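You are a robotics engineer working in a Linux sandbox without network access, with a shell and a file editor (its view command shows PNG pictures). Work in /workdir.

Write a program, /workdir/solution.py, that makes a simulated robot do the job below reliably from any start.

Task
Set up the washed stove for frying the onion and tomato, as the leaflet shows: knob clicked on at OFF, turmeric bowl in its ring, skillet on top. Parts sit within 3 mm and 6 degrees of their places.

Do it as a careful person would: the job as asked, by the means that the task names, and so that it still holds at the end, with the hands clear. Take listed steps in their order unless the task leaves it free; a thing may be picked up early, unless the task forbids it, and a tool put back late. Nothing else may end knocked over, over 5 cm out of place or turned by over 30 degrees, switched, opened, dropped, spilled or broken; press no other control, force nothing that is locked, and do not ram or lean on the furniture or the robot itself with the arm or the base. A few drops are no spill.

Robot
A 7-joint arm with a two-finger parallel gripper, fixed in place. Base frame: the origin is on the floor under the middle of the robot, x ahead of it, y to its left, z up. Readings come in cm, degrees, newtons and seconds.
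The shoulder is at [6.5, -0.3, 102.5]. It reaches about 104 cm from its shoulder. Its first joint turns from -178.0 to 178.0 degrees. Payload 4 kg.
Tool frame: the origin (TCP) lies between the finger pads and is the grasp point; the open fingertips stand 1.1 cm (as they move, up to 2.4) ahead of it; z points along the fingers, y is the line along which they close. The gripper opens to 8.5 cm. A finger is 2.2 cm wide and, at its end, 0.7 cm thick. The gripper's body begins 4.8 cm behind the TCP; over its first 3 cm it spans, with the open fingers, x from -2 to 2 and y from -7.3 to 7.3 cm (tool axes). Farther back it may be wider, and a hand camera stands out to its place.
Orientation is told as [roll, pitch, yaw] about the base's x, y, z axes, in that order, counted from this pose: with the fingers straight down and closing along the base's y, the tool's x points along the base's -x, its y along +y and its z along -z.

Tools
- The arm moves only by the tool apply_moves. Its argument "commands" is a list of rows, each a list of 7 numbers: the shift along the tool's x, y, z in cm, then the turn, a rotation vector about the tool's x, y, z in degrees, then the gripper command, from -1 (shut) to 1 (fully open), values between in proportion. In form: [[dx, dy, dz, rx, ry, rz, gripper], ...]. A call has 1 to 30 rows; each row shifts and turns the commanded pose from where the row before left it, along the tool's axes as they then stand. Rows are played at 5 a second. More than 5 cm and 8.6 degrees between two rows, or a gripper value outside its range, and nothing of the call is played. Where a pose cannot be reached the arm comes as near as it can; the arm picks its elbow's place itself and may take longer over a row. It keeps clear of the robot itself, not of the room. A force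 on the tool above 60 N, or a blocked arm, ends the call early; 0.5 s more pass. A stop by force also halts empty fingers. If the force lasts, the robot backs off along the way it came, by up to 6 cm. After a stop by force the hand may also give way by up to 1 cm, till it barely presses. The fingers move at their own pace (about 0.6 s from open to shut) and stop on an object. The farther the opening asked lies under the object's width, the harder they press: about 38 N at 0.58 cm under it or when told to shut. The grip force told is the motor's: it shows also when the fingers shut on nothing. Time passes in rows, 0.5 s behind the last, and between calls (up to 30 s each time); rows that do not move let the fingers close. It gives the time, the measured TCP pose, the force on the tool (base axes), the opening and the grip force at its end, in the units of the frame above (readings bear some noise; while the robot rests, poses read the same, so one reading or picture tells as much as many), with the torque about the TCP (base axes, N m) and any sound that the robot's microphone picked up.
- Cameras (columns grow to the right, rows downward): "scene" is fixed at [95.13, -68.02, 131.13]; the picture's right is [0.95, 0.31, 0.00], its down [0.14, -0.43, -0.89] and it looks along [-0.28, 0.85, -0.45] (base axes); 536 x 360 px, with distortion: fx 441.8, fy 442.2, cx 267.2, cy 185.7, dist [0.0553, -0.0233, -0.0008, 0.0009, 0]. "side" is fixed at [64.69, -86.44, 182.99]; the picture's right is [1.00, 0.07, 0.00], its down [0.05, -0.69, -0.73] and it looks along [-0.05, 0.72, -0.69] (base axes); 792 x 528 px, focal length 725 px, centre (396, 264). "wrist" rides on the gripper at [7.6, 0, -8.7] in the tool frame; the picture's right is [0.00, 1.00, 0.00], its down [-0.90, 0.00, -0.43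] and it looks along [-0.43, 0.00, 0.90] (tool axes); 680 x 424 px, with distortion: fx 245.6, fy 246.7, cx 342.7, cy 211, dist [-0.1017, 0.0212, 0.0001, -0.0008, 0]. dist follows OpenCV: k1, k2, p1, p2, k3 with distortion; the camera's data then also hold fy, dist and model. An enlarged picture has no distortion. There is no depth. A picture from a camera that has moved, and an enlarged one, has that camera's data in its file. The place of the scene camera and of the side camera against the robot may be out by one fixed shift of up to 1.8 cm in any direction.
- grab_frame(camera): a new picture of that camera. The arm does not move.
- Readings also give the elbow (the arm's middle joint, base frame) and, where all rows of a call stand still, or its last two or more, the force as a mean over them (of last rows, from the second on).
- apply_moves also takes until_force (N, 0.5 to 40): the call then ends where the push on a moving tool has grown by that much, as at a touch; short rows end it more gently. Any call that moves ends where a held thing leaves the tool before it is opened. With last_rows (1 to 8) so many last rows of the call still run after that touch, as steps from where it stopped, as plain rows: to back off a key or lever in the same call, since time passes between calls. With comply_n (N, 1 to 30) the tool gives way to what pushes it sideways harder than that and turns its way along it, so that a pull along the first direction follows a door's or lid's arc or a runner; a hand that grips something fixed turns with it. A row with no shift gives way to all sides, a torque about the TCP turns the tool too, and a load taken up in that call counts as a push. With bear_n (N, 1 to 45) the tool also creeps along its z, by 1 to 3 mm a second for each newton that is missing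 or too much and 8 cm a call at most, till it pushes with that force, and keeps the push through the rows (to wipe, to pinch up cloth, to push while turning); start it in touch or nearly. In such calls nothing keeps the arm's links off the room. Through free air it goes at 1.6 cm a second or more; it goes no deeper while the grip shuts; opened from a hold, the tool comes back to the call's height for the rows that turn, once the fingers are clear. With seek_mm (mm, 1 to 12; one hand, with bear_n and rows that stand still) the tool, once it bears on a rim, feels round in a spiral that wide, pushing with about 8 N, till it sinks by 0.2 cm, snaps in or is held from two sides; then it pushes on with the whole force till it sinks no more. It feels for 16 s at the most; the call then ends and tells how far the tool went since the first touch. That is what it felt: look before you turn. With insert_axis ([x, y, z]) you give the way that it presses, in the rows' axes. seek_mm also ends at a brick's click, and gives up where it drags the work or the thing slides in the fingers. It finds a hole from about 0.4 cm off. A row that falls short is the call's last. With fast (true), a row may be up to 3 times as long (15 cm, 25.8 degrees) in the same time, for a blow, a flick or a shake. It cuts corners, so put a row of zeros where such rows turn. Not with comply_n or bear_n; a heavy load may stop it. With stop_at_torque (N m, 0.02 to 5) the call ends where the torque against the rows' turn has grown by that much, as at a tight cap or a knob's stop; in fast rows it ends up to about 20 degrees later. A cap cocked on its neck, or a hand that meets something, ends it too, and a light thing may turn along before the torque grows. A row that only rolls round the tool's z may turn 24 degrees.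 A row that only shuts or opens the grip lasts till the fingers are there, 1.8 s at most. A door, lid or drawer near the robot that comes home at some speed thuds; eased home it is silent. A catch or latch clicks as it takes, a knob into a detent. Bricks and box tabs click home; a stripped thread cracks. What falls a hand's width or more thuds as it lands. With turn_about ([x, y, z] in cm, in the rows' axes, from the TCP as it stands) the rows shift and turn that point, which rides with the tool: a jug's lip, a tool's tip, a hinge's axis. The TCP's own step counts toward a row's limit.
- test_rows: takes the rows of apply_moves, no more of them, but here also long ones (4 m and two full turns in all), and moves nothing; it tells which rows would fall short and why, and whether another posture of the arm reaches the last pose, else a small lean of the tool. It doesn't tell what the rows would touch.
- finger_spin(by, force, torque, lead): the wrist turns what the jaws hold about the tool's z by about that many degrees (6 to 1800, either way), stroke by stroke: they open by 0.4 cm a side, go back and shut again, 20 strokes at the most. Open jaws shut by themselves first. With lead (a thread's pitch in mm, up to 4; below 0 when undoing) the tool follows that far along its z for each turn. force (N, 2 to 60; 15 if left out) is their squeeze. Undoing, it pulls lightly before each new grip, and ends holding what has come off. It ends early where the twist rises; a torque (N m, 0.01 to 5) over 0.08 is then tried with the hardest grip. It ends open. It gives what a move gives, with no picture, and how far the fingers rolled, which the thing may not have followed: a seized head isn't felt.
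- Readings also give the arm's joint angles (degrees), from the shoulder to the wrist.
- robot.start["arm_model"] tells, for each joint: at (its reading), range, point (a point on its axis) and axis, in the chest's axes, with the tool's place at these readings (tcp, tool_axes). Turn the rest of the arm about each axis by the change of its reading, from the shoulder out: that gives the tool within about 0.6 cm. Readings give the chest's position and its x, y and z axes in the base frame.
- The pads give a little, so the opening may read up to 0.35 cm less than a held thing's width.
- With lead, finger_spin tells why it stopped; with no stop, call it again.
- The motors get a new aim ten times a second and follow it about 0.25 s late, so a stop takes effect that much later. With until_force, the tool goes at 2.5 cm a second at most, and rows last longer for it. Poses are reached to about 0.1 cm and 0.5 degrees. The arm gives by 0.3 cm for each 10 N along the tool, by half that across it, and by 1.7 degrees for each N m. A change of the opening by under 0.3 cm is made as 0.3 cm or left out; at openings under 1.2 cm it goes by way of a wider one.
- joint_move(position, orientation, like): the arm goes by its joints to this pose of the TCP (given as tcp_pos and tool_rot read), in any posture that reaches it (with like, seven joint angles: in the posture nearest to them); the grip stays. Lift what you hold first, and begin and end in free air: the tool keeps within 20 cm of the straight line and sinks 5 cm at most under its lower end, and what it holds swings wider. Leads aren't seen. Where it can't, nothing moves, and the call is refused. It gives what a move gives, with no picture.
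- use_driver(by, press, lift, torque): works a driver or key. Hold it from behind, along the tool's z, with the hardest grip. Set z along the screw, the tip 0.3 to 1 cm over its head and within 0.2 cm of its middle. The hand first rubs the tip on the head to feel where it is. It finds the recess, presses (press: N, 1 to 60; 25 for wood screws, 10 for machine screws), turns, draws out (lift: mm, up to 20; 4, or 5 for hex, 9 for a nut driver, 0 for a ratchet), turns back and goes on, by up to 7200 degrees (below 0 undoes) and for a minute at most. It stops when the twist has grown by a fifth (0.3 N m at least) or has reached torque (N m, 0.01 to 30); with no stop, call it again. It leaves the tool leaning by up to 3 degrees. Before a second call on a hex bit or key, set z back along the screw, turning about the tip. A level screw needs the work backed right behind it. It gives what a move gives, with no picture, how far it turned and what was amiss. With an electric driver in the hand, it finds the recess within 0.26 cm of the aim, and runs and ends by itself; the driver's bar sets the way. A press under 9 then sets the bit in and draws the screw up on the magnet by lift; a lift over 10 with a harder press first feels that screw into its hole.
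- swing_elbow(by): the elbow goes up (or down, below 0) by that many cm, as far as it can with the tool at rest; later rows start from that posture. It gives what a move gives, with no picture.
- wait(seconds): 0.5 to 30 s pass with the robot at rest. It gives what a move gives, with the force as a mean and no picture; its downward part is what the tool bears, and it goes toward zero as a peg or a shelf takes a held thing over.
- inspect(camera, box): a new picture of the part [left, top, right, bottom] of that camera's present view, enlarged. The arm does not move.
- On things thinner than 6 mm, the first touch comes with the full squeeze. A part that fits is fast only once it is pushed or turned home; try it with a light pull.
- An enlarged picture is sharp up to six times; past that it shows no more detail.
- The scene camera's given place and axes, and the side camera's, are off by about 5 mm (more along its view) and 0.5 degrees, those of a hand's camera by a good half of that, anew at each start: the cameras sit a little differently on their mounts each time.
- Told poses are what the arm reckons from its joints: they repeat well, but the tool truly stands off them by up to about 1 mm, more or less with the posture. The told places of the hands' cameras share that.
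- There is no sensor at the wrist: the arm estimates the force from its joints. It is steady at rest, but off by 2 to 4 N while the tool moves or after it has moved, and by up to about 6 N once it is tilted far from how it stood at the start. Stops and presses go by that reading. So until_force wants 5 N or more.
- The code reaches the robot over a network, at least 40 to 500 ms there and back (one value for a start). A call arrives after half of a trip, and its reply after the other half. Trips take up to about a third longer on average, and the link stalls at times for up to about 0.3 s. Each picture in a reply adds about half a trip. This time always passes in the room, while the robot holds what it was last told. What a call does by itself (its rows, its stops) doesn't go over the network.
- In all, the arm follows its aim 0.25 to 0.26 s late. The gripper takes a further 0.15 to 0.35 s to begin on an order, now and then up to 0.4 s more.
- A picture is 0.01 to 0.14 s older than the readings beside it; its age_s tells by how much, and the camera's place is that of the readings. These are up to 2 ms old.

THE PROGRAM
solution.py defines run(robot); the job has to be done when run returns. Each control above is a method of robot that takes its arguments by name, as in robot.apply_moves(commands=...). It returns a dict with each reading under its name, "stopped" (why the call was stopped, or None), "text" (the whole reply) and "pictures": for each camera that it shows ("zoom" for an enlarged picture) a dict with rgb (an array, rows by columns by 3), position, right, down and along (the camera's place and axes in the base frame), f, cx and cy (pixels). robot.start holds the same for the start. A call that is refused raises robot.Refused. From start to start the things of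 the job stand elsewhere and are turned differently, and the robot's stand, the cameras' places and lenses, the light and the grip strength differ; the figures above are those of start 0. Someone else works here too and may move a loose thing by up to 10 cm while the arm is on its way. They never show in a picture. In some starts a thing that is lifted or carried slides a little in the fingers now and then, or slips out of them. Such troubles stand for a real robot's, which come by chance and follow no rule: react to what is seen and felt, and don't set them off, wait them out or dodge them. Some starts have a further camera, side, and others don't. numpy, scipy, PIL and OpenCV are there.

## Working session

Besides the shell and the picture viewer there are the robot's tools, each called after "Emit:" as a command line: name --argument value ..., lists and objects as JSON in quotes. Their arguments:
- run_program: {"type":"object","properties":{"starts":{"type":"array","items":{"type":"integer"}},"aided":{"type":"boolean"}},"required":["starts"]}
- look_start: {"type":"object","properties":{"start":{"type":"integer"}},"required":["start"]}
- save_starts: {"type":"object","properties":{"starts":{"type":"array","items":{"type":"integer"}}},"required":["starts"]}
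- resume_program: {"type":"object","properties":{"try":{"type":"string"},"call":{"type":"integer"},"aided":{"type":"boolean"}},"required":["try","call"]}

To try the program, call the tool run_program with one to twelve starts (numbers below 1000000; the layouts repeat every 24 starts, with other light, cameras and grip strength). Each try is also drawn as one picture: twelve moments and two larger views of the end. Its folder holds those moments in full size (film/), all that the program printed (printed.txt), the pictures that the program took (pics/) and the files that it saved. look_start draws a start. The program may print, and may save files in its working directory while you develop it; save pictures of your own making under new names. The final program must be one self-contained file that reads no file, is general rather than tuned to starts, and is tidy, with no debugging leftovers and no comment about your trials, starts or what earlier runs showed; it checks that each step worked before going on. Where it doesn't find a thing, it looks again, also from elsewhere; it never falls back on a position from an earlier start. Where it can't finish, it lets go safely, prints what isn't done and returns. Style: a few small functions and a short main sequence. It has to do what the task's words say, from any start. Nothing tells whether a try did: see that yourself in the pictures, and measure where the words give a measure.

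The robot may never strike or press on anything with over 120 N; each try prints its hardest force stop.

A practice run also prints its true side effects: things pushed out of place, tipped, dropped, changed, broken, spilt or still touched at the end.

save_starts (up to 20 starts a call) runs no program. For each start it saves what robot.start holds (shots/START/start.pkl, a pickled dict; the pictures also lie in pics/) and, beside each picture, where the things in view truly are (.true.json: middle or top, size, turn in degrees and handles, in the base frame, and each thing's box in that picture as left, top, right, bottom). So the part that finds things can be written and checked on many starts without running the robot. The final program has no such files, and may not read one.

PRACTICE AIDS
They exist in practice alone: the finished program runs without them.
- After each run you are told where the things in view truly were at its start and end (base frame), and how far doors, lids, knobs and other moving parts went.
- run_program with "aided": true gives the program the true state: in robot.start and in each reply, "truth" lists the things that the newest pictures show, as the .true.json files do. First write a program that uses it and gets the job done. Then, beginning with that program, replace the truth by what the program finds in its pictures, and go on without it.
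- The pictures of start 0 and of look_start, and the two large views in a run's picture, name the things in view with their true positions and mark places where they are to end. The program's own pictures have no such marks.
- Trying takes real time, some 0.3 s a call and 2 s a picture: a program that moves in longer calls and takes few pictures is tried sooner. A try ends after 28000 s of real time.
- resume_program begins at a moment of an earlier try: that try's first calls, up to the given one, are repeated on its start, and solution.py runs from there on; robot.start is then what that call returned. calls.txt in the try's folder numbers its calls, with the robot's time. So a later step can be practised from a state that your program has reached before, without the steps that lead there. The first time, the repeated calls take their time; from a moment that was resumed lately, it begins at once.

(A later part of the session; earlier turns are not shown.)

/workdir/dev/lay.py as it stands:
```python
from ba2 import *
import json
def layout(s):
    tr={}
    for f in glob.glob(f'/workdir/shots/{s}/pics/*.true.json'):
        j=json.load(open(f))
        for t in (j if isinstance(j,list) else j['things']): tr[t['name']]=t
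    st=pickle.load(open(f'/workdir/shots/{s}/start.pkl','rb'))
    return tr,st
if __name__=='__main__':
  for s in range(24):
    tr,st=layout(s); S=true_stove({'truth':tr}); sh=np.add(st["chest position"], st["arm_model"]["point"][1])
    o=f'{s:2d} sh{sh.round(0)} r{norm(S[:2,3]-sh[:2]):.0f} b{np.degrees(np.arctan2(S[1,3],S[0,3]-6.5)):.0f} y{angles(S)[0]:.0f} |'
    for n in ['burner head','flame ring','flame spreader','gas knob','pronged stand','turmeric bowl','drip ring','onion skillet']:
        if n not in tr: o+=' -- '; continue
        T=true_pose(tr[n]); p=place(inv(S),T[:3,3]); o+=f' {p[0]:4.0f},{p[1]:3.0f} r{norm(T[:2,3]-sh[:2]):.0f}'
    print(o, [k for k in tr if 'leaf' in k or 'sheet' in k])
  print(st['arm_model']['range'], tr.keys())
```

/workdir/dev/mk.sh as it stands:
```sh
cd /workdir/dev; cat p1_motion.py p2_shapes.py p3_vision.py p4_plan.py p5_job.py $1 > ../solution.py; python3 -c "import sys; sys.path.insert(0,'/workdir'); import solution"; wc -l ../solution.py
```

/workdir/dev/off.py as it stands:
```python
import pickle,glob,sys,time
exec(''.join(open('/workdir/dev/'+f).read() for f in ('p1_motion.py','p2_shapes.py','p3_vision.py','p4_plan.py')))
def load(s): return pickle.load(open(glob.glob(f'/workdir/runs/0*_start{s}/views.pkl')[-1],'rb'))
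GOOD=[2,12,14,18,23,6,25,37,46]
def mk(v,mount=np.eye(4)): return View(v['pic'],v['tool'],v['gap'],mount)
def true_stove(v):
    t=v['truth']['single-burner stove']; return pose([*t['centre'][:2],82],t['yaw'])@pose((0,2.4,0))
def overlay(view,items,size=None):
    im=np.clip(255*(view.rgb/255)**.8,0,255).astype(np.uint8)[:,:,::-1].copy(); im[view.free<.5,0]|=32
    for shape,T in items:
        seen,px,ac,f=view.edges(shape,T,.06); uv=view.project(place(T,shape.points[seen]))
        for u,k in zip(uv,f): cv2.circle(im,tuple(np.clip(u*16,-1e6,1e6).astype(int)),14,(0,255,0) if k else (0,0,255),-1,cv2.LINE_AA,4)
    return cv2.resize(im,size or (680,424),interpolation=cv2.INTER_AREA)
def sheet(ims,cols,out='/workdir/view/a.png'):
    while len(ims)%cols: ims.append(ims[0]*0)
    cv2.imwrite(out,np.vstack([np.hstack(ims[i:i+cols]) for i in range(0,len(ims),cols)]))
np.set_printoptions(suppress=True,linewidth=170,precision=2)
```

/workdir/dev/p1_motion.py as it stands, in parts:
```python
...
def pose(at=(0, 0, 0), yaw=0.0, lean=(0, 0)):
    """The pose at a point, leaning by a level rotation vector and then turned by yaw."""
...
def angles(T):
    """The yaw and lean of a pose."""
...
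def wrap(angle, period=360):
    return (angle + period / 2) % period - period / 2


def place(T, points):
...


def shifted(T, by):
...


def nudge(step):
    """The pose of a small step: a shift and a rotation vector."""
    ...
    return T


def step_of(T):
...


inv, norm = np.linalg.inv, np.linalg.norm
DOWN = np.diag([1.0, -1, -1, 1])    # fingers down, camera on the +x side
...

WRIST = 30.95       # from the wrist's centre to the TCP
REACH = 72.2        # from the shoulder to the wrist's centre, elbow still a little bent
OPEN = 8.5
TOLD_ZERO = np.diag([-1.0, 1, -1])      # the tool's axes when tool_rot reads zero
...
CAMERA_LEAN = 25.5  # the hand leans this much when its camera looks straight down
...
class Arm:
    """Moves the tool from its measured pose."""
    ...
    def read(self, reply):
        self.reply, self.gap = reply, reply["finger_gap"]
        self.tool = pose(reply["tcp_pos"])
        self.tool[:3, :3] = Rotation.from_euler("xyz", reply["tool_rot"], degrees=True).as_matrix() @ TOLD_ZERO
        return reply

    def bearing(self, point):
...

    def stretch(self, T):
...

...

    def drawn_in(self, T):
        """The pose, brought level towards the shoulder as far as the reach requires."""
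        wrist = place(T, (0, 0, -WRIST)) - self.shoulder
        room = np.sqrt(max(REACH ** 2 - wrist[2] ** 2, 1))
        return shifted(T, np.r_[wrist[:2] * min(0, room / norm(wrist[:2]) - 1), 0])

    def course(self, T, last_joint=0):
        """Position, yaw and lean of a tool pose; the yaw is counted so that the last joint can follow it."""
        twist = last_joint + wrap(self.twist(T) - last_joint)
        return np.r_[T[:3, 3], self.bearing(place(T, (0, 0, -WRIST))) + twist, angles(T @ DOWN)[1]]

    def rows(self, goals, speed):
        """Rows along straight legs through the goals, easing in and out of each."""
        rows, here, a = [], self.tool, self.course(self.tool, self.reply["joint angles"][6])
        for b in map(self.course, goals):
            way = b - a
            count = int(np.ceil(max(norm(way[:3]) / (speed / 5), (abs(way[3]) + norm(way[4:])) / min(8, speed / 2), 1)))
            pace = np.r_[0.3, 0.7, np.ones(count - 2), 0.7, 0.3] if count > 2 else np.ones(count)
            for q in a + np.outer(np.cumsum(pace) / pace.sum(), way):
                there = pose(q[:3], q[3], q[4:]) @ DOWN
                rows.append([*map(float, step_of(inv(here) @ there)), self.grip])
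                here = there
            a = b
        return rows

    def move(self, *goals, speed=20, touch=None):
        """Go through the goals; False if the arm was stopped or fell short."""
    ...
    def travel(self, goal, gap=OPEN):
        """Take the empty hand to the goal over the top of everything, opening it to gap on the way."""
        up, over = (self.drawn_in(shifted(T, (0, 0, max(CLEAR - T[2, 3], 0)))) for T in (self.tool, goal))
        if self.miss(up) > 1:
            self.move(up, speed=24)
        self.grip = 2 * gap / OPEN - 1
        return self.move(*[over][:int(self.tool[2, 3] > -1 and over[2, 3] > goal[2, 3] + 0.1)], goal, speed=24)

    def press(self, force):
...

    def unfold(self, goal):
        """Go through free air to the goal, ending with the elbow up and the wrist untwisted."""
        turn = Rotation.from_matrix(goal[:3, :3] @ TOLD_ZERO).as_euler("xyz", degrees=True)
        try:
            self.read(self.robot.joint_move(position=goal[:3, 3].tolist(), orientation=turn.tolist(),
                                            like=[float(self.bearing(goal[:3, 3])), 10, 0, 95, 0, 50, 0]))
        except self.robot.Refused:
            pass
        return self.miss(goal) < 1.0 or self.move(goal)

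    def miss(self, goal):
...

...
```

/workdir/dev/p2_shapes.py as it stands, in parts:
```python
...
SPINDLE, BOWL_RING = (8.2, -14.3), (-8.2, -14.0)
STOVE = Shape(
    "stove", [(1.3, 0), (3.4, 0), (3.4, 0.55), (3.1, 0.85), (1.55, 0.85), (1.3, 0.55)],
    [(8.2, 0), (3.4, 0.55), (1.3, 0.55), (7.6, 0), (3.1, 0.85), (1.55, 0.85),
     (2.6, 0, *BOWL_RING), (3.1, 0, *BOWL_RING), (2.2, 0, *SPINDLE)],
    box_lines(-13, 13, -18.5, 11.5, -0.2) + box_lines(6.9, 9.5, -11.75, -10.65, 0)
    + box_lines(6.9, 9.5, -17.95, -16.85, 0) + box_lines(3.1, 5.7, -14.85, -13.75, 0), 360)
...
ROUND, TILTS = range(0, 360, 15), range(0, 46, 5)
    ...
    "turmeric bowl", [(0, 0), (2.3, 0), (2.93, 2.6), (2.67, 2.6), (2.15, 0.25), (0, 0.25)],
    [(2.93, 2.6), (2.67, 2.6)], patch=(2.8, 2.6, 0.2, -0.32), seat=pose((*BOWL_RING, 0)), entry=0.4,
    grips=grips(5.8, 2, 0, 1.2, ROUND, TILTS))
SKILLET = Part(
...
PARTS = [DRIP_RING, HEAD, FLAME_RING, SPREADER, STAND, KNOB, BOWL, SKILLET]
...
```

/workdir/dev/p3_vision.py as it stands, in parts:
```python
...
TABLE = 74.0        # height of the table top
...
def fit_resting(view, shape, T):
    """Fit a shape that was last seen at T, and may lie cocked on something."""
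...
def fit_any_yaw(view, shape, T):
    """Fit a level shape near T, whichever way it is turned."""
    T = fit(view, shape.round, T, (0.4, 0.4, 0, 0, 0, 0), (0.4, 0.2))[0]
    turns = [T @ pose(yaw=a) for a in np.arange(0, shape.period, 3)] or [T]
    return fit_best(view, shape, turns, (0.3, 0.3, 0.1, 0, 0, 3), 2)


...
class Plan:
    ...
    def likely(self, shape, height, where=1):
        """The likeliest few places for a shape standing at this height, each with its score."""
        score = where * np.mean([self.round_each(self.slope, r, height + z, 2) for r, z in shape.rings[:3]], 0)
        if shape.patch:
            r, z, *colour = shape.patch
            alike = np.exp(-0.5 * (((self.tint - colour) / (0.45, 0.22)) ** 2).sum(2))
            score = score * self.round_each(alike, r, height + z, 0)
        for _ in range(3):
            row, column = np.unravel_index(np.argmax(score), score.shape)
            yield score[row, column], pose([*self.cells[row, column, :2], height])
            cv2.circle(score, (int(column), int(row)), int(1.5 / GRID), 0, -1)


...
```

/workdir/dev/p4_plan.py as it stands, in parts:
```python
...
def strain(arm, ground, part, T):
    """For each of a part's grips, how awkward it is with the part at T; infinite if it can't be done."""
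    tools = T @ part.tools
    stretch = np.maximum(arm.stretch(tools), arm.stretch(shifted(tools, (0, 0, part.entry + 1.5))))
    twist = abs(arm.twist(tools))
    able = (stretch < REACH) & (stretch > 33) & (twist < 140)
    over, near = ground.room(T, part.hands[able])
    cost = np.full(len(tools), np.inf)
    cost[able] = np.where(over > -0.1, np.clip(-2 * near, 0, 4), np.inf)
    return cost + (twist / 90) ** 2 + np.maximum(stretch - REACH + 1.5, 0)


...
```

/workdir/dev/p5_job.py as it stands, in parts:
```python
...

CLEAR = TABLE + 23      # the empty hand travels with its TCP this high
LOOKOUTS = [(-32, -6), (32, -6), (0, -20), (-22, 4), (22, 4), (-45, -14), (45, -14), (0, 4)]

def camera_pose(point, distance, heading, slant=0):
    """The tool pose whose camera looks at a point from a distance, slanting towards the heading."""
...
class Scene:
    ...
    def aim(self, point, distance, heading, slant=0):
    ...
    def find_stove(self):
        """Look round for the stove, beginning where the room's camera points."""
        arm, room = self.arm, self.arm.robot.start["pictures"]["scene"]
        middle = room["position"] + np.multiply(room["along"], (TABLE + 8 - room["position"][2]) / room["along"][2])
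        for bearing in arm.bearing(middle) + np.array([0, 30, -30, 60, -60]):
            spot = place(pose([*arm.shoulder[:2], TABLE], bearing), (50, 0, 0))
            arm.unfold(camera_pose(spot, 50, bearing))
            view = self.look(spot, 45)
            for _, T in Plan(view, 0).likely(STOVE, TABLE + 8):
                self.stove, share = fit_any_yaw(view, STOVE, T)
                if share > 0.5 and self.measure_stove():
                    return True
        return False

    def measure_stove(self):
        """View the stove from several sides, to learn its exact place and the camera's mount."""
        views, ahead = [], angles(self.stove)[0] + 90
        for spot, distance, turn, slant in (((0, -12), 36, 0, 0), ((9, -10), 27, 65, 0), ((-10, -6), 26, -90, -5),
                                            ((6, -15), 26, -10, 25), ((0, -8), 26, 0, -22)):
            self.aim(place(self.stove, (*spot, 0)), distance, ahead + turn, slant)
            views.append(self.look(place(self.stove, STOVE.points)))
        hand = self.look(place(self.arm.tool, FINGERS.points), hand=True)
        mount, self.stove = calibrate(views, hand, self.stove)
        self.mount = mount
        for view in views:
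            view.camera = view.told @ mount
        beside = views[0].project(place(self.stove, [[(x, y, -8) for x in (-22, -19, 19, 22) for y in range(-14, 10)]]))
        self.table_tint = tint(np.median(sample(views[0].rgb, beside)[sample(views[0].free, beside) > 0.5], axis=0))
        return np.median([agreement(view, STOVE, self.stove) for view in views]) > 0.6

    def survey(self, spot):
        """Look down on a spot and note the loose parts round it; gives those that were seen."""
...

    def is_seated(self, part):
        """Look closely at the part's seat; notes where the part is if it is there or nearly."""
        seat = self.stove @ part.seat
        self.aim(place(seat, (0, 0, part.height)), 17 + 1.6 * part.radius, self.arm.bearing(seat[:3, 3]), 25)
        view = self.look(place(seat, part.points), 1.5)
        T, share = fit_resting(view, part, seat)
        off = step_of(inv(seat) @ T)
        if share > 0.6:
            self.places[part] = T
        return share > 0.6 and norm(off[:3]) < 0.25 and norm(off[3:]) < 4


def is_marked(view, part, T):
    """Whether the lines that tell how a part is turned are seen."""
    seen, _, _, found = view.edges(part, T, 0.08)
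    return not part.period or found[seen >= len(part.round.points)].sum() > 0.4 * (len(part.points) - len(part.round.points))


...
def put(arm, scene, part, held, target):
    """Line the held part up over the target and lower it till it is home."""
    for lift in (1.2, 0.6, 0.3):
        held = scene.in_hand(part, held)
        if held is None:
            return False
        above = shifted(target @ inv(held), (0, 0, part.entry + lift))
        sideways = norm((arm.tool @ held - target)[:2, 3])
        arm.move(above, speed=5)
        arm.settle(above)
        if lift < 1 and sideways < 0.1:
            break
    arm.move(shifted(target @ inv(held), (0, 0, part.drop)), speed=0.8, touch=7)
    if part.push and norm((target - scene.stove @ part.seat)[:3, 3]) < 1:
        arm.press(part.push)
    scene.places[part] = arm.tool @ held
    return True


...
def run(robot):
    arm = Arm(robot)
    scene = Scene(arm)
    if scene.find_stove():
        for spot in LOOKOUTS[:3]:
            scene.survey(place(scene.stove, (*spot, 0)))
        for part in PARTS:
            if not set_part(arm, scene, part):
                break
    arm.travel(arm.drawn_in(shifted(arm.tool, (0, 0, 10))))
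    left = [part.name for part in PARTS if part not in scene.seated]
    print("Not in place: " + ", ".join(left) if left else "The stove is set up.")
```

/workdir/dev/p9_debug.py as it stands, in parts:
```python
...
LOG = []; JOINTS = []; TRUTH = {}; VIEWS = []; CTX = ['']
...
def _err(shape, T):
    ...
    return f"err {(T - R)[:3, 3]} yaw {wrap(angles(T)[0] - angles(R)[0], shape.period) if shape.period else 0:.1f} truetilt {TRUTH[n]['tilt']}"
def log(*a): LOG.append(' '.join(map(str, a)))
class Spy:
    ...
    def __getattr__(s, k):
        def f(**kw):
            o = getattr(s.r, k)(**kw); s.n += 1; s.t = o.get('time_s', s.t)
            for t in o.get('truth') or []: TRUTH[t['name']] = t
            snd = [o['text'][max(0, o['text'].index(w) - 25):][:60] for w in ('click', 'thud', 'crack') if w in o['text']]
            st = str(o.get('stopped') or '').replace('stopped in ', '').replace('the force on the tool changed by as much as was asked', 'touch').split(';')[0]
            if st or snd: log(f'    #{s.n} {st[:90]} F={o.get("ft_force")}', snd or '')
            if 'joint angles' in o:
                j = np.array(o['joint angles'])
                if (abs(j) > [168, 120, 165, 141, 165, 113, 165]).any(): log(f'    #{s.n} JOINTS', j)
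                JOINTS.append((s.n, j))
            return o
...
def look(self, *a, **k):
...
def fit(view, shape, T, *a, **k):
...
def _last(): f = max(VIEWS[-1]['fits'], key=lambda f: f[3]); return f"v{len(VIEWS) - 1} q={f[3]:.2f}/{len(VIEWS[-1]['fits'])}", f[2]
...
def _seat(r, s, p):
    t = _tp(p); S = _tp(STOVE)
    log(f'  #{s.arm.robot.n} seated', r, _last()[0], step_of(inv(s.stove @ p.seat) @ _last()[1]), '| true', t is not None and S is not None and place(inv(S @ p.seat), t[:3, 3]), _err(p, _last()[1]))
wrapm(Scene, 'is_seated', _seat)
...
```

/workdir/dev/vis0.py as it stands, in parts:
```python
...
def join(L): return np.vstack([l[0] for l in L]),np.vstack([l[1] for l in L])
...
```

```bash
cd /workdir/dev && python3 - <<'E'
import re
def sub(f,a,b):
    s=open(f).read(); assert s.count(a)==1,(f,a,s.count(a)); open(f,'w').write(s.replace(a,b))
f='p1_motion.py'
sub(f,'''WRIST = 30.95       # from the wrist's centre to the TCP
REACH = 72.2        # from the shoulder to the wrist's centre, elbow still a little bent
''','''UPPER_ARM, FOREARM = 42.1, 31.4
WRIST = 30.95       # from the wrist's centre to the TCP
REACH = 72.2        # from the shoulder to the wrist's centre, elbow still a little bent
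CLEAR = 97          # the empty hand travels with its TCP this high
''')
sub(f,'''    def drawn_in(self, T):
        """The pose, brought level towards the shoulder as far as the reach requires."""
        wrist = place(T, (0, 0, -WRIST)) - self.shoulder
        room = np.sqrt(max(REACH ** 2 - wrist[2] ** 2, 1))
        return shifted(T, np.r_[wrist[:2] * min(0, room / norm(wrist[:2]) - 1), 0])

    def course(self, T, last_joint=0):
        """Position, yaw and lean of a tool pose; the yaw is counted so that the last joint can follow it."""
        twist = last_joint + wrap(self.twist(T) - last_joint)
''','''    def wrist_joints(self, tools):
        """The angles of the last three joints at some tool poses, with the elbow up."""
        x, y, z = (tools[:, :3, 3] - WRIST * tools[:, :3, 2] - self.shoulder).T
        span = self.stretch(tools)
        fold = np.arccos(np.clip((FOREARM ** 2 + span ** 2 - UPPER_ARM ** 2) / (2 * FOREARM * span), -1, 1))
        forearm = Rotation.from_euler("ZY", np.c_[np.arctan2(y, x), np.arccos(z / span) + fold])
        roll, bend, turn = (forearm.inv() * Rotation.from_matrix(tools[:, :3, :3])).as_euler("ZYZ", degrees=True).T
        return -roll, bend, wrap(180 - turn)

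    def drawn_in(self, T):
        """The pose, shifted level to or from the shoulder as far as the reach requires."""
        wrist = place(T, (0, 0, -WRIST)) - self.shoulder
        out = np.clip(norm(wrist[:2]), 24, np.sqrt(max(REACH ** 2 - wrist[2] ** 2, 1)))
        return shifted(T, np.r_[wrist[:2] * (out / norm(wrist[:2]) - 1), 0])

    def course(self, T, near=0):
        """Position, yaw and lean of a tool pose; the yaw is counted so that the wrist can follow it."""
        twist = near + wrap(self.twist(T) - near)
''')
sub(f,'''        rows, here, a = [], self.tool, self.course(self.tool, self.reply["joint angles"][6])
''','''        rows, here, a = [], self.tool, self.course(self.tool, self.joints[4] + self.joints[6])
''')
sub(f,'''        self.reply, self.gap = reply, reply["finger_gap"]
''','''        self.reply, self.gap, self.joints = reply, reply["finger_gap"], reply["joint angles"]
''')
sub(f,'''        self.grip = 2 * gap / OPEN - 1
        return self.move(*[over][:int(self.tool[2, 3] > -1 and over[2, 3] > goal[2, 3] + 0.1)], goal, speed=24)
''','''        if abs(self.joints[4]) > 110:
            self.unfold(self.bearing(self.tool[:3, 3]))
        self.grip = 2 * gap / OPEN - 1
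        return self.move(over, goal, speed=24)
''')
sub(f,'''    def unfold(self, goal):
        """Go through free air to the goal, ending with the elbow up and the wrist untwisted."""
        turn = Rotation.from_matrix(goal[:3, :3] @ TOLD_ZERO).as_euler("xyz", degrees=True)
        try:
            self.read(self.robot.joint_move(position=goal[:3, 3].tolist(), orientation=turn.tolist(),
                                            like=[float(self.bearing(goal[:3, 3])), 10, 0, 95, 0, 50, 0]))
        except self.robot.Refused:
            pass
        return self.miss(goal) < 1.0 or self.move(goal)
''','''    def unfold(self, bearing):
        """Hold the camera high over the table on this bearing, with the elbow up and the wrist untwisted."""
        goal = pose(self.shoulder, bearing) @ pose((47, 0, 10.5), lean=(0, -CAMERA_LEAN)) @ DOWN
        turn = Rotation.from_matrix(goal[:3, :3] @ TOLD_ZERO).as_euler("xyz", degrees=True)
        self.move(shifted(self.tool, goal[:3, 3] - self.tool[:3, 3]), speed=24)
        try:
            self.read(self.robot.joint_move(position=goal[:3, 3].tolist(), orientation=turn.tolist(),
                                            like=[float(bearing), 10, 0, 95, 0, 50, 0]))
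        except self.robot.Refused:
            self.move(goal)
''')
f='p4_plan.py'
sub(f,'''    twist = abs(arm.twist(tools))
    able = (stretch < REACH) & (stretch > 33) & (twist < 140)
''','''    roll, bend, turn = np.abs(arm.wrist_joints(tools))
    able = (stretch < REACH) & (stretch > 33) & (roll < 70) & (bend > 15) & (bend < 108) & (turn < 145)
''')
sub(f,'''    return cost + (twist / 90) ** 2 + np.maximum(stretch - REACH + 1.5, 0)''','''    return cost + (roll / 60) ** 2 + (turn / 90) ** 2 + (15 / bend) ** 2 + np.maximum(stretch - REACH + 1.5, 0)''')
f='p5_job.py'
sub(f,'''CLEAR = TABLE + 23      # the empty hand travels with its TCP this high
''','')
E
cat > t10.py <<'E'
from lay import *
class R: pass
tr,st=layout(0); m=st['arm_model']; r=R(); r.start=st; arm=Arm(r)
def fk(q):
    T=np.eye(4)
    for p,a,q0,q1 in zip(m['point'],m['axis'],m['at'],q):
        M=np.eye(4); M[:3,:3]=Rotation.from_rotvec(np.array(a)/norm(a)*(q1-q0),degrees=True).as_matrix(); p=np.add(p,st['chest position']); M[:3,3]=p-M[:3,:3]@p; T=T@M
    return T@arm.tool
for q in ([20,30,0,90,30,40,50],[70,50,0,40,-50,70,-120],[0,10,0,120,10,20,140]):
    T=fk(q); print(q,np.ravel(arm.wrist_joints(T[None])),arm.twist(T))
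print(camera_pose if 0 else '')
E
python3 t10.py; python3 t8.py
```

```text
[20, 30, 0, 90, 30, 40, 50] [30.47 39.98 49.02] 69.24839914742535
[70, 50, 0, 40, -50, 70, -120] [ -49.81   69.66 -120.48] -129.92397962860977
[0, 10, 0, 120, 10, 20, 140] [ 11.27  19.84 138.19] 147.7826215284847

 0 |   0/32>20 | -58/ 0>-1 |  -7/ 0>-1 |  -1/ 0>-1 |  35/ 0>-28 |  14/ 5~82  78/ 0>27 |   2/ 0>-6 | -27/22>-54
 1 |  32/32>-3 |  -1/10>1 |   8/10>1 |  -4/10>1 |  32/ 0>-32 |  58/nan~82  65/ 0>27 |   6/ 5>-3 |  76/22>31
 2 |  15/32>8 |  -0/ 5>3 |  -2/ 5>3 |   3/ 5>3 |  14/ 0>-46 |   9/ 5~82   2/ 0>12 |  -3/nan>-5 |  29/22>5
 3 |   4/32>-2 |   0/10>-6 |  -5/10>-6 |  -2/10>-7 | -17/15>-44 | -10/ 0>19 |   5/ 0>3 | -35/22>-50
 4 |  -9/32>8 | -31/ 0>2 |   3/nan>2 |   7/ 0>2 |  47/ 0>-31 | -95/ 0>29 | -25/ 0>-2 | -42/22>-65
 5 | -15/32>-26 |  52/nan>-5 |  -7/ 0>-5 |  -4/nan>-5 | -30/ 0>-39 |  68/ 0~82  72/ 0>22 | -34/ 0>2 |  31/22>10
 6 |  -0/32>-12 |  -3/nan>-6 |  -5/nan>-6 |   1/nan>-6 |  21/ 0>-40 |   2/25~82 -19/nan>20 |   3/ 0>2 | -36/22>-63
 7 |  -0/32>11 |  -4/nan>5 |   2/ 0>5 |   2/nan>5 |  36/ 0>-27 | -74/nan>33 | -43/ 0>2 | -36/22>-60
 8 | -18/32>13 | -46/ 0>-7 |  -5/ 0>-7 |   1/ 0>-7 |  37/ 0>-24 | -88/ 0>36 |  -5/ 0>5 |  51/22>26
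 9 |  24/32>35 |  -5/ 0>1 |   5/nan>1 |   2/nan>1 |  28/ 0>-27 | -27/ 0>30 | -31/ 0>-5 | -11/22>-25
10 |  16/32>-3 |   7/ 5>2 |   3/ 5>2 |   5/ 5>2 |  43/nan>-30 |  28/ 5~82  51/ 0>29 |  -8/ 5>-2 | -59/22>-79
11 |  -6/32>-34 |  -2/ 0>1 |  62/nan>1 |   3/ 0>1 | -43/nan>-33 |  94/ 0>29 | -37/ 0>-5 | -31/22>-52
12 |  -0/32>-21 |  59/ 0>-1 |  -2/ 0>-1 |   3/ 0>-1 |  48/ 0>-34 |  46/ 0>27 |   3/ 0>-6 | 116/22>-15
13 | -26/32>-9 |  -5/ 5>2 |   4/ 5>2 |   5/10>2 |  39/nan>-31 |  26/nan>28 |  -5/ 0>-2 |  61/22>32
14 |  19/32>42 |  -4/ 0>-6 |   2/ 0>-6 |   1/ 0>-6 |  39/ 5>-26 |  16/nan>-140 | -14/ 0>6 | -18/22>-26
15 | -10/32>-30 | -46/ 0>5 |   3/ 0>5 |   2/ 0>5 |  12/nan>-27 | -61/ 0~82 -49/nan>35 | -23/ 0>2 | -22/22>-45
16 |  24/32>-7 | -66/ 0>-1 |  -4/nan>-1 |  -7/nan>-1 | -51/10>-37 | -82/ 0>26 | -12/nan>-6 | -43/22>-69
17 |  -1/32>26 |   5/ 0>5 |  -4/ 0>5 |  -3/ 0>5 |  47/ 0>-22 |   1/nan>35 | -23/ 0>2 |  26/22>-0
18 | -10/32>-22 |   2/ 0>-2 |   1/ 0>-2 | -44/40~82  -4/ 0>-2 |  33/ 0>-35 | -61/ 0>25 | -46/nan>-7 |  44/22>14
19 |  29/32>-25 | -34/ 0>-5 |   4/nan>-5 |   5/nan>-5 |  31/ 0>-22 | -82/ 0>40 |   3/nan>-6 | -41/22>-53
20 |  -0/32>-12 |   5/ 0>-6 |   3/ 0>-6 |  80/nan>-6 |  42/ 5>-42 |-108/ 0>20 | -31/ 0>2 |  45/22>10
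21 |  -8/32>-22 | -47/ 0>-2 |   0/nan>-2 |  -4/ 0>-2 |   5/ 0>-35 | 100/nan>25 | -24/ 0>-7 |  49/22>14
22 | -12/32>0 |  -6/ 5>5 |  -6/ 5>5 |  -3/ 5>5 |  26/ 5>-45 |  65/ 5~82  64/ 0>15 |   3/ 0>-2 | -19/22>-55
23 | -29/32>13 |  -5/nan>-7 |  -3/ 0>-7 |  15/ 0>-7 |  46/ 0>-25 |  44/ 0>36 | -21/ 0>5 | -44/22>-71/workdir/dev/t8.py:5: RuntimeWarning: invalid value encountered in arccos
  t=T@g.tool; return f"{arm.twist(t):4.0f}/{np.degrees(np.arccos(-t[2,2])):2.0f}"
```

```bash
cd /workdir/dev && grep -n "def unfold" -A 12 p1_motion.py && grep -n "CLEAR" p*.py | cut -c1-120 && python3 - <<'E'
from lay import *
for s in range(24):
    tr,st=layout(s); S=true_stove({'truth':tr})
    print(s, *[f"{n[:6]} {wrap(tr[n]['yaw']-angles(S)[0]):.0f}" for n in ('onion skillet','turmeric bowl','gas knob')], end=' | ')
E
```

```text
166:    def unfold(self, bearing):
167-        """Hold the camera high over the table on this bearing, with the elbow up and the wrist untwisted."""
168-        goal = pose(self.shoulder, bearing) @ pose((47, 0, 10.5), lean=(0, -CAMERA_LEAN)) @ DOWN
169-        turn = Rotation.from_matrix(goal[:3, :3] @ TOLD_ZERO).as_euler("xyz", degrees=True)
170-        self.move(shifted(self.tool, goal[:3, 3] - self.tool[:3, 3]), speed=24)
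171-        try:
172-            self.read(self.robot.joint_move(position=goal[:3, 3].tolist(), orientation=turn.tolist(),
173-                                            like=[float(bearing), 10, 0, 95, 0, 50, 0]))
174-        except self.robot.Refused:
175-            self.move(goal)
176-
177-    def miss(self, goal):
178-        step = step_of(inv(self.tool) @ goal)
p1_motion.py:69:CLEAR = 97          # the empty hand travels with its TCP this high
p1_motion.py:154:        up, over = (self.drawn_in(shifted(T, (0, 0, max(CLEAR - T[2, 3], 0)))) for T in (self.tool, goa
0 onion  7 turmer 144 gas kn 127 | 1 onion  15 turmer -16 gas kn 177 | 2 onion  -3 turmer 60 gas kn 44 | 3 onion  -5 turmer 106 gas kn 16 | 4 onion  3 turmer 157 gas kn -71 | 5 onion  -7 turmer 128 gas kn -157 | 6 onion  5 turmer -118 gas kn 41 | 7 onion  3 turmer -14 gas kn -54 | 8 onion  -1 turmer -64 gas kn -71 | 9 onion  -1 turmer 81 gas kn 4 | 10 onion  1 turmer 17 gas kn 101 | 11 onion  4 turmer -117 gas kn 122 | 12 onion  82 turmer -127 gas kn 82 | 13 onion  3 turmer -44 gas kn 34 | 14 onion  -6 turmer -98 gas kn -139 | 15 onion  7 turmer -9 gas kn -141 | 16 onion  6 turmer 103 gas kn -60 | 17 onion  -1 turmer -140 gas kn 20 | 18 onion  1 turmer 85 gas kn -39 | 19 onion  -2 turmer 162 gas kn -64 | 20 onion  6 turmer -62 gas kn -82 | 21 onion  5 turmer -18 gas kn 132 | 22 onion  10 turmer -119 gas kn -173 | 23 onion  7 turmer -19 gas kn 66 | 
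```

```bash
cd /workdir/dev && cat > ed.py <<'E'
def sub(f,a,b):
    s=open(f).read(); assert s.count(a)==1,(f,a,s.count(a)); open(f,'w').write(s.replace(a,b))
def cut(f,a,b,new):
    s=open(f).read(); assert s.count(a)==1,(f,a,s.count(a)); i=s.index(a); j=s.index(b,i+1) if b else len(s); open(f,'w').write(s[:i]+new+s[j:])
P1,P2,P3,P4,P5,P9='p1_motion.py p2_shapes.py p3_vision.py p4_plan.py p5_job.py p9_debug.py'.split()
E
python3 - <<'E'
from ed import *
sub(P2,'''    [(2.93, 2.6), (2.67, 2.6)], patch=(2.8, 2.6, 0.2, -0.32), seat=pose((*BOWL_RING, 0)), entry=0.4,
    grips=grips(5.8, 2, 0, 1.2, ROUND, TILTS))''','''    [(2.93, 2.6), (2.67, 2.6), (1.33, 0.3, -0.73, 0.32), (1.15, 0.3, 0.95, -0.42)], [], 360, (2.8, 2.6, 0.2, -0.32),
    seat=pose((*BOWL_RING, 0)), entry=0.4, grips=grips(5.8, 2, 0, 1.2, ROUND, TILTS))''')
sub(P3,'for r, z in shape.rings[:3]]','for r, z in shape.round.rings[:3]]')
sub(P3,'(0.3, 0.3, 0.1, 0, 0, 3), 2)','(0.3, 0.3, 0, 0, 0, 3), 2)')
sub(P5,'''            spot = place(pose([*arm.shoulder[:2], TABLE], bearing), (50, 0, 0))
            arm.unfold(camera_pose(spot, 50, bearing))
            view = self.look(spot, 45)
''','''            arm.unfold(bearing)
            view = self.look([*arm.tool[:2, 3], TABLE], 45)
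''')
sub(P5,'''((0, -12), 36, 0, 0), ((9, -10), 27, 65, 0), ((-10, -6), 26, -90, -5),
                                            ((6, -15), 26, -10, 25), ((0, -8), 26, 0, -22)):''','''((0, -12), 36, 0, 0), ((7, -8), 27, 70, -20), ((-7, -8), 26, -100, -20),
                                            ((0, -9), 28, -10, -40), ((3, -10), 24, 0, -15)):''')
sub(P5,'LOOKOUTS = [(-32, -6), (32, -6), (0, -20), (-22, 4), (22, 4), (-45, -14), (45, -14), (0, 4)]',
 'LOOKOUTS = [(32, 0), (-34, -4), (0, -20), (-40, 6), (30, -14), (-30, -16), (48, -6), (-52, -6), (0, 4)]')
cut(P5,'    def is_seated','\n\ndef is_marked','''    def is_seated(self, part):
        """Look closely at the part's seat; notes where the part is if it is there or nearly."""
        seat = self.stove @ part.seat
        self.aim(place(seat, (0, 0, part.height)), 18 + 1.6 * part.radius, self.arm.bearing(seat[:3, 3]) + 75, -25)
        stove, _ = fit(self.look(place(self.stove, STOVE.points)), STOVE, self.stove, (0.1, 0.1, 0.1, 0.1, 0.1, 0.2),
                       (0.25, 0.15, 0.1, 0.06))
        T, share = fit_resting(self.look(place(seat, part.points), 1.5), part, stove @ part.seat)
        off = step_of(inv(stove @ part.seat) @ T)
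        if share > 0.6:
            self.places[part] = seat @ nudge(off)
        return share > 0.6 and norm(off[:3]) < 0.25 and norm(off[3:]) < 4
''')
sub(P5,'''    arm.move(shifted(target @ inv(held), (0, 0, part.drop)), speed=0.8, touch=7)
''','''    for force in (7, 15):
        arm.move(shifted(target @ inv(held), (0, 0, part.drop)), speed=0.8, touch=force)
        if (arm.tool @ held - target)[2, 3] < max(part.drop, 0) + 0.25:
            break
''')
sub(P5,'''        for spot in LOOKOUTS[:3]:
            scene.survey(place(scene.stove, (*spot, 0)))
''','''        for spot in LOOKOUTS[:6]:
            if len(scene.places) < len(PARTS):
                scene.survey(place(scene.stove, (*spot, 0)))
''')
sub(P9,"step_of(inv(s.stove @ p.seat) @ _last()[1]), '| true', t is not None and S is not None and place(inv(S @ p.seat), t[:3, 3]), _err(p, _last()[1]))",
 "step_of(inv(VIEWS[-2]['fits'][-1][2] @ p.seat) @ _last()[1]), 'stove', step_of(inv(s.stove) @ VIEWS[-2]['fits'][-1][2])[:3], '| true', t is not None and S is not None and (place(inv(S @ p.seat), t[:3, 3]), p.period and round(wrap(angles(t)[0] - angles(S @ p.seat)[0], p.period), 1)))")
sub(P9,"            if st or snd: log(","            if 'out of reach' in o['text']: st += ' SHORT ' + o['text'].split('as far as the arm can')[1][:80]\n            if st or snd: log(")
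sub(P9,"def log(*a): LOG.append(' '.join(map(str, a)))","def log(*a): LOG.append(__import__('re').sub(r' +', ' ', ' '.join(map(str, a)).replace('array', '').replace('np.float64', '').replace('[ ', '[')))")
E
sh mk.sh p9_debug.py
```

```text
964 ../solution.py
```

Emit:
run_program --starts '[0]' --aided true

```text
start 0: the program ran to its end; ended at 714 s after 380 calls; force stops 0; side effects: none; picture: runs/015_start0/film.png
truly, at the start (base frame, cm): single-burner stove middle [58.4, 30.1, 78.6], turned -45.0 degrees; drip ring middle [78.0, -7.7, 74.7], turned 110.0 degrees; burner head middle [34.3, 33.0, 75.8], turned 22.0 degrees; flame ring middle [27.6, 41.9, 74.7], turned -4.0 degrees; flame spreader middle [16.0, 48.5, 74.8], turned 78.0 degrees; pronged stand middle [41.4, 53.6, 76.7], turned -40.0 degrees; turmeric bowl middle [65.7, 7.2, 75.3], turned 99.0 degrees; onion skillet middle [91.3, 12.5, 76.8], turned -38.0 degrees; gas knob middle [33.0, 68.0, 75.3], turned 82.0 degrees
truly, at the end (base frame, cm): single-burner stove middle [58.4, 30.1, 78.6], turned -45.0 degrees; drip ring middle [60.1, 31.9, 82.7], turned 127.0 degrees; burner head middle [60.1, 31.9, 82.4], turned 56.0 degrees; flame ring middle [60.1, 32.0, 84.4], turned -33.0 degrees; flame spreader middle [60.1, 32.0, 85.4], turned 36.0 degrees; pronged stand middle [60.1, 32.0, 84.7], turned -135.0 degrees; turmeric bowl middle [44.5, 27.8, 83.3], turned -47.0 degrees; onion skillet middle [65.4, 26.9, 90.3], turned -44.0 degrees; gas knob middle [55.8, 15.9, 83.5], turned -46.0 degrees; leaflet middle [72.1, 57.0, 87.3], turned -48.0 degrees
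Not in place: skillet
```

```bash
cd /workdir/dev && cut -c1-190 ../runs/015_start0/log.txt | head -120
```

```text
stove True err [-0.05 0.15 0.08] yaw 0.2 truetilt 0 mount [0.01 -0.18 0.42 0.08 -0.09 -0.57]
 #17 survey v7 ['skil', 'ring', 'bowl']
 #19 survey v8 ['stan', 'ring', 'knob', 'spre']
 #21 survey v9 ['stan', 'ring!0.7', 'ring', 'head']
 #23 survey v10 ['ring', 'bowl']
DRIP RING t=55 final=True twist 1>-22 tilt 32
 #30 pick True v11 q=0.87/1 gap 0.40 err [-0.21 0.11 0.26] yaw 0.0 truetilt 1 vs plan [0.01 -0.02 0.02 0.14 -0.22 0.21]
 #32 carry True gap 0.40
 #33 hand ('v12 q=0.79/1', ([0.21, -0.03, 0.08, -0.69, 0.59, 0. ]), 'err [-0. 0.08 0.25] yaw 0.0 truetilt 1')
 #37 hand ('v13 q=0.76/1', ([0.02, -0.05, -0.02, 0.05, 0.06, 0. ]), 'err [0.04 0.09 0.13] yaw 0.0 truetilt 0')
 #41 put True [0.01 0.03 0.25 0.21 0.04 0.08] F [1.5, 0.6, 0.6]
 #47 seated True v15 q=0.91/1 [-0.08 0.01 0.08 -0.15 0.36 -0. ] stove [0.02 0.03 0. ] | true (([-0.14, 0. , 0. ]), 0)
 #49 survey v16 ['stan', 'ring', 'head', 'spre']
BURNER HEAD t=102 final=True twist -50>-1 tilt 0
 #56 pick True v17 q=0.95/1 gap 5.61 err [-0.04 0.03 0.1 ] yaw 0.0 truetilt 0 vs plan [0.03 -0.01 0.05 -0.02 0.04 -0.1 ]
 #58 carry True gap 5.61
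 #59 hand ('v18 q=0.95/1', ([0.08, 0.04, -0. , 0.1 , 0.01, -0. ]), 'err [0.03 0.02 0.1 ] yaw 0.0 truetilt 1')
 #61 hand ('v19 q=0.95/1', ([-0.03, -0.02, -0.02, -0.07, 0.1 , -0. ]), 'err [-0.01 -0.08 0.1 ] yaw 0.0 truetilt 1')
 #65 row 11: touch F=[-0.9, -0.8, 0.1] 
 #67 row 9: touch F=[-0.2, -0.1, 0.1] 
 #68 put True [0.05 -0.07 1.87 -0.19 -0.12 0.07] F [-0.1, -0.1, 0.0]
 #74 seated False v21 q=0.98/6 [-0.04 0.09 1.12 7.17 1.49 0.1 ] stove [0.07 0.04 -0.03] | true (([0. , -0.14, 0.7 ]), 0)
 #77 survey v22 ['stan', 'ring', 'head', 'knob', 'spre']
BURNER HEAD t=150 final=True twist 1>-1 tilt 0
 #84 pick True v23 q=0.93/1 gap 5.54 err [0.17 0.22 0.44] yaw 0.0 truetilt 7 vs plan [-0.02 -0.04 0.03 0.08 0.08 0.17]
 #86 carry True gap 5.54
 #87 hand ('v24 q=0.93/1', ([-0.02, -0.06, -0. , -0.07, -0.17, -0. ]), 'err [0. -0.01 0.15] yaw 0.0 truetilt 1')
 #89 hand ('v25 q=0.94/1', ([0.03, -0.01, -0. , -0.06, -0.02, -0. ]), 'err [-0.02 0.02 0.14] yaw 0.0 truetilt 0')
 #93 row 22: touch F=[-0.4, -0.7, 1.3] 
 #94 put True [0.12 0. 0.07 0.01 -0.34 0. ] F [-0.3, -1.9, 1.3]
 #100 seated True v27 q=0.96/1 [-0.07 0.04 0.03 -0.06 0.28 0. ] stove [0.05 0.01 -0.03] | true (([-0.07, 0.07, 0. ]), 0)
 #103 survey v28 ['stan', 'ring', 'spre']
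FLAME RING t=192 final=True twist -3>-1 tilt 0
 #110 pick True v29 q=0.94/1 gap 5.81 err [0.04 0.07 0.08] yaw 0.0 truetilt 0 vs plan [-0.05 -0.04 0.02 0.13 0.29 -0.1 ]
 #112 carry True gap 5.81
 #113 hand ('v30 q=0.90/1', ([-0.06, -0.05, 0.02, -0.01, 0.03, -0. ]), 'err [0.03 0.04 0.13] yaw 0.0 truetilt 0')
 #116 hand ('v31 q=0.92/1', ([0.09, -0.06, -0.03, 0.04, -0.02, 0. ]), 'err [0.08 -0.04 0.14] yaw 0.0 truetilt 0')
 #120 put True [0.03 -0.02 -0.01 0.04 0.06 0.48] F [-1.8, -0.7, 5.5]
 #127 seated True v33 q=0.97/1 [-0.16 0.08 0.05 -0.07 0.34 -0. ] stove [0.03 0.02 -0.03] | true (([-0.21, 0.07, 0. ]), 0)
 #129 survey v34 ['stan', 'knob!0.6', 'spre']
FLAME SPREADER t=237 final=True twist -4>-1 tilt 0
 #136 pick True v35 q=0.98/1 gap 3.00 err [-0.02 0.17 0.08] yaw 0.0 truetilt 0 vs plan [-0.05 -0.05 0. 0.2 -0.12 0.2 ]
 #138 carry True gap 2.97
 #139 hand ('v36 q=0.97/1', ([-0.01, -0.14, 0.05, -0.08, 0.24, 0. ]), 'err [0.04 -0.03 0.14] yaw 0.0 truetilt 0')
 #143 hand ('v37 q=0.83/1', ([-0.02, -0.01, 0. , 0.04, 0.13, 0. ]), 'err [-0.01 0. 0.12] yaw 0.0 truetilt 0')
 #146 put True [0.02 0.07 0.02 0.18 0.11 -0.13] F [-1.5, 0.0, 4.8]
 #152 seated True v39 q=0.95/1 [-0.08 0.08 -0.03 -0.06 -0.09 0. ] stove [0.04 0.03 -0.04] | true (([-0.14, 0.15, -0.05]), 0)
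 #154 survey v40 ['stan', 'knob']
PRONGED STAND t=281 final=True twist 35>-28 tilt 0
 #159 pick True v41 q=0.87/1 gap 0.40 err [0.08 0.18 0.1 ] yaw 0.6 truetilt 0 vs plan [-0.01 0.03 0. 0.15 -0.04 -0.33]
 #161 carry True gap 0.40
 #162 hand ('v42 q=0.83/1', ([-0.03, -0.25, 0.05, -0.39, 0.4 , -0.01]), 'err [-0.07 -0.06 0.18] yaw 0.4 truetilt 0')
 #166 hand ('v43 q=0.81/1', ([-0.04, -0.01, -0.02, -0.21, -0.16, -0.02]), 'err [-0.02 -0.02 0.28] yaw 0.4 truetilt 1')
 #171 put True [-0.05 0.04 -0.01 0.04 0.2 0.18] F [-2.5, -0.4, 4.6]
 #178 seated False v45 q=0.83/1 [-0.04 0.25 0.09 0.26 0.15 0.35] stove [0.05 0.04 -0.03] | true (([0. , 0.2, 0. ]), (0.0))
 #180 survey v46 ['stan', 'bowl', 'knob']
PRONGED STAND t=328 final=True twist -28>-28 tilt 0
 #187 pick True v47 q=0.80/1 gap 0.40 err [-0.01 0.03 0.08] yaw 0.5 truetilt 0 vs plan [-0.02 -0.03 -0. 0.1 0.33 -0.08]
 #189 carry True gap 0.40
 #190 hand ('v48 q=0.81/1', ([0. , -0.04, 0.01, 0.23, 0.28, 0.31]), 'err [0.02 0.03 0.12] yaw -0.1 truetilt 0')
 #194 hand ('v49 q=0.83/1', ([-0.04, 0.01, 0.06, 0.13, 0.35, -0. ]), 'err [-0.01 -0.07 0.31] yaw 0.1 truetilt 1')
 #198 row 15: touch F=[-0.5, -0.4, -2.2] 
 #199 put True [0.01 -0.02 0.06 0.26 0.11 -0.13] F [-0.7, -0.4, -2.2]
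 #205 seated True v51 q=0.84/1 [-0.03 0.22 0.08 0.33 0.14 0.01] stove [0.06 0.03 -0. ] | true (([0. , 0.2, 0. ]), (0.0))
 #207 survey v52 ['knob']
GAS KNOB t=370 final=False twist 46>-14 tilt 10
 #214 pick True v53 q=0.93/1 gap 3.76 err [0.02 0.11 0.17] yaw -0.3 truetilt 0 vs plan [-0.02 0.01 0.02 -0.05 -0.05 -0.34]
 #217 carry True gap 3.76
 #218 hand ('v54 q=0.84/1', ([-0.18, -0.08, 0.08, 0.58, -0.32, -1.48]), 'err [0.02 -0.07 0.23] yaw 0.7 truetilt 0')
 #220 hand ('v55 q=0.86/1', ([-0.03, -0.01, -0.01, 0.11, 0.06, -0.15]), 'err [0.01 -0.02 0.28] yaw -0.0 truetilt 1')
 #224 row 16: touch F=[0.0, -0.2, 0.7] 
 #225 put True [0.01 0.09 0.14 0.26 -0.11 -0.04] F [0.3, -0.1, 0.3]
 #230 survey v56 ['knob']
GAS KNOB t=411 final=True twist 47>27 tilt 0
 #237 pick True v57 q=0.88/1 gap 1.09 err [0.08 0.07 0.13] yaw -0.0 truetilt 0 vs plan [-0. -0.04 -0.01 0.15 0.1 -0.15]
 #239 carry True gap 1.09
 #240 hand ('v58 q=0.87/1', ([-0.02, 0.03, -0.17, 0.73, 0.69, 0.93]), 'err [0.08 0.1 0.26] yaw 0.6 truetilt 0')
 #242 hand ('v59 q=0.84/1', ([0.03, -0.03, -0.06, 0.23, 0.2 , 0.17]), 'err [0.07 -0. 0.22] yaw 1.4 truetilt 1')
 #246 row 13: touch F=[-0.3, 0.4, 1.1] 
 #248 row 9: touch F=[0.8, -0.9, 2.1] 
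 #250 put True [0.15 0.16 0.03 1.03 -0.45 0.15] F [-10.5, -3.0, 44.8]
 #257 seated True v61 q=0.86/1 [0.1 -0.04 0.14 -0.17 0.08 -0.74] stove [-0.02 0.03 -0.06] | true (([0. , 0.02, 0.1 ]), (-1.0))
 #260 survey v62 ['bowl']
TURMERIC BOWL t=461 final=True twist 91>-81 tilt 0
 #267 pick True v63 q=0.77/1 gap 5.78 err [0.03 0.09 0.06] yaw 1.1 truetilt 0 vs plan [-0.05 0.02 -0.03 -0.1 -0.17 0.19]
 #269 carry True gap 5.78
 #270 hand ('v64 q=0.76/4', ([-0.28, -0.05, 0.03, 0. , 0.26, 0.26]), 'err [-0.09 -0.01 0.1 ] yaw 1.6 truetilt 0')
 #274 hand ('v65 q=0.75/1', ([0.04, 0.01, -0.01, 0.05, -0.13, 0.63]), 'err [-0.1 -0.02 0.15] yaw 2.2 truetilt 0')
 #279 put True [0.04 0.05 0.03 0.05 -0.18 -0.02] F [-1.0, 1.0, 6.1]
 #285 seated True v67 q=0.81/1 [-0.05 0.01 0.16 -0.12 0.37 -0.09] stove [0.03 0.15 -0.14] | true (([-0. , 0.14, 0. ]), (-2.0))
 #287 survey v68 []
 #289 survey v69 ['skil']
SKILLET t=513 final=True twist -28>-54 tilt 22
 #294 pick True v70 q=0.88/1 gap 0.26 err [-0.07 0.11 0.42] yaw -0.7 truetilt 1 vs plan [0.03 -0.01 -0.02 0.58 -0.04 -0.4 ]
 #296 carry True gap 0.26
 #297 hand ('v71 q=0.82/1', ([0.02, -0.15, 0.05, 0.59, 0.56, 0. ]), 'err [-0.03 0.04 0.64] yaw -1.2 truetilt 1')
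 #300 hand ('v72 q=0.76/1', ([-0.01, 0.07, -0.05, 0.16, -0.27, 0. ]), 'err [-0.09 -0.04 0.34] yaw -0.8 truetilt 0')
 #302 row 11: touch F=[-0.4, 1.8, -1.4] 
 #303 put True [0.05 0.05 0.07 0.32 -0.29 -0.03] F [-0.6, 1.7, -1.4]
 #307 JOINTS [37.6 45.4 8.2 20.9 -6.9 113.7 71.4]
 #309 seated False v74 q=1.00/1 [-0.03 0.12 0.27 -0.26 0.11 0.85] stove [-0.04 0.05 -0.16] | true (([-0.04, 0.16, 0. ]), (1.0))
 #311 survey v75 []
 #313 survey v76 []
 #315 survey v77 []
 #317 survey v78 []
 #319 survey v79 ['skil!2.8']
SKILLET t=574 final=True twist -16>-15 tilt 22
 #321 pick False v80 q=0.39/6 gap 2.05 err [-0.72 -1.58 1.84] yaw -3.3 truetilt 0 vs plan False
 #324 survey v81 []
 #326 survey v82 []
 #328 survey v83 []
 #330 survey v84 ['skil!2.8']
SKILLET t=599 final=True twist -15>-15 tilt 22
 #332 pick False v85 q=0.45/6 gap 1.95 err [-0.84 -2.18 1.89] yaw -3.1 truetilt 0 vs plan False
 #335 survey v86 []
 #337 survey v87 []
 #339 survey v88 ['skil!2.7']
SKILLET t=620 final=True twist -15>-15 tilt 22
 #341 pick False v89 q=0.46/6 gap 2.01 err [-1.08 -1.72 2.82] yaw -3.0 truetilt 0 vs plan False
 #343 survey v90 []
```

```bash
cd /workdir/dev && python3 sv.py r015_start0 68 72 73 75 43 13
```

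```text
(no output)
```

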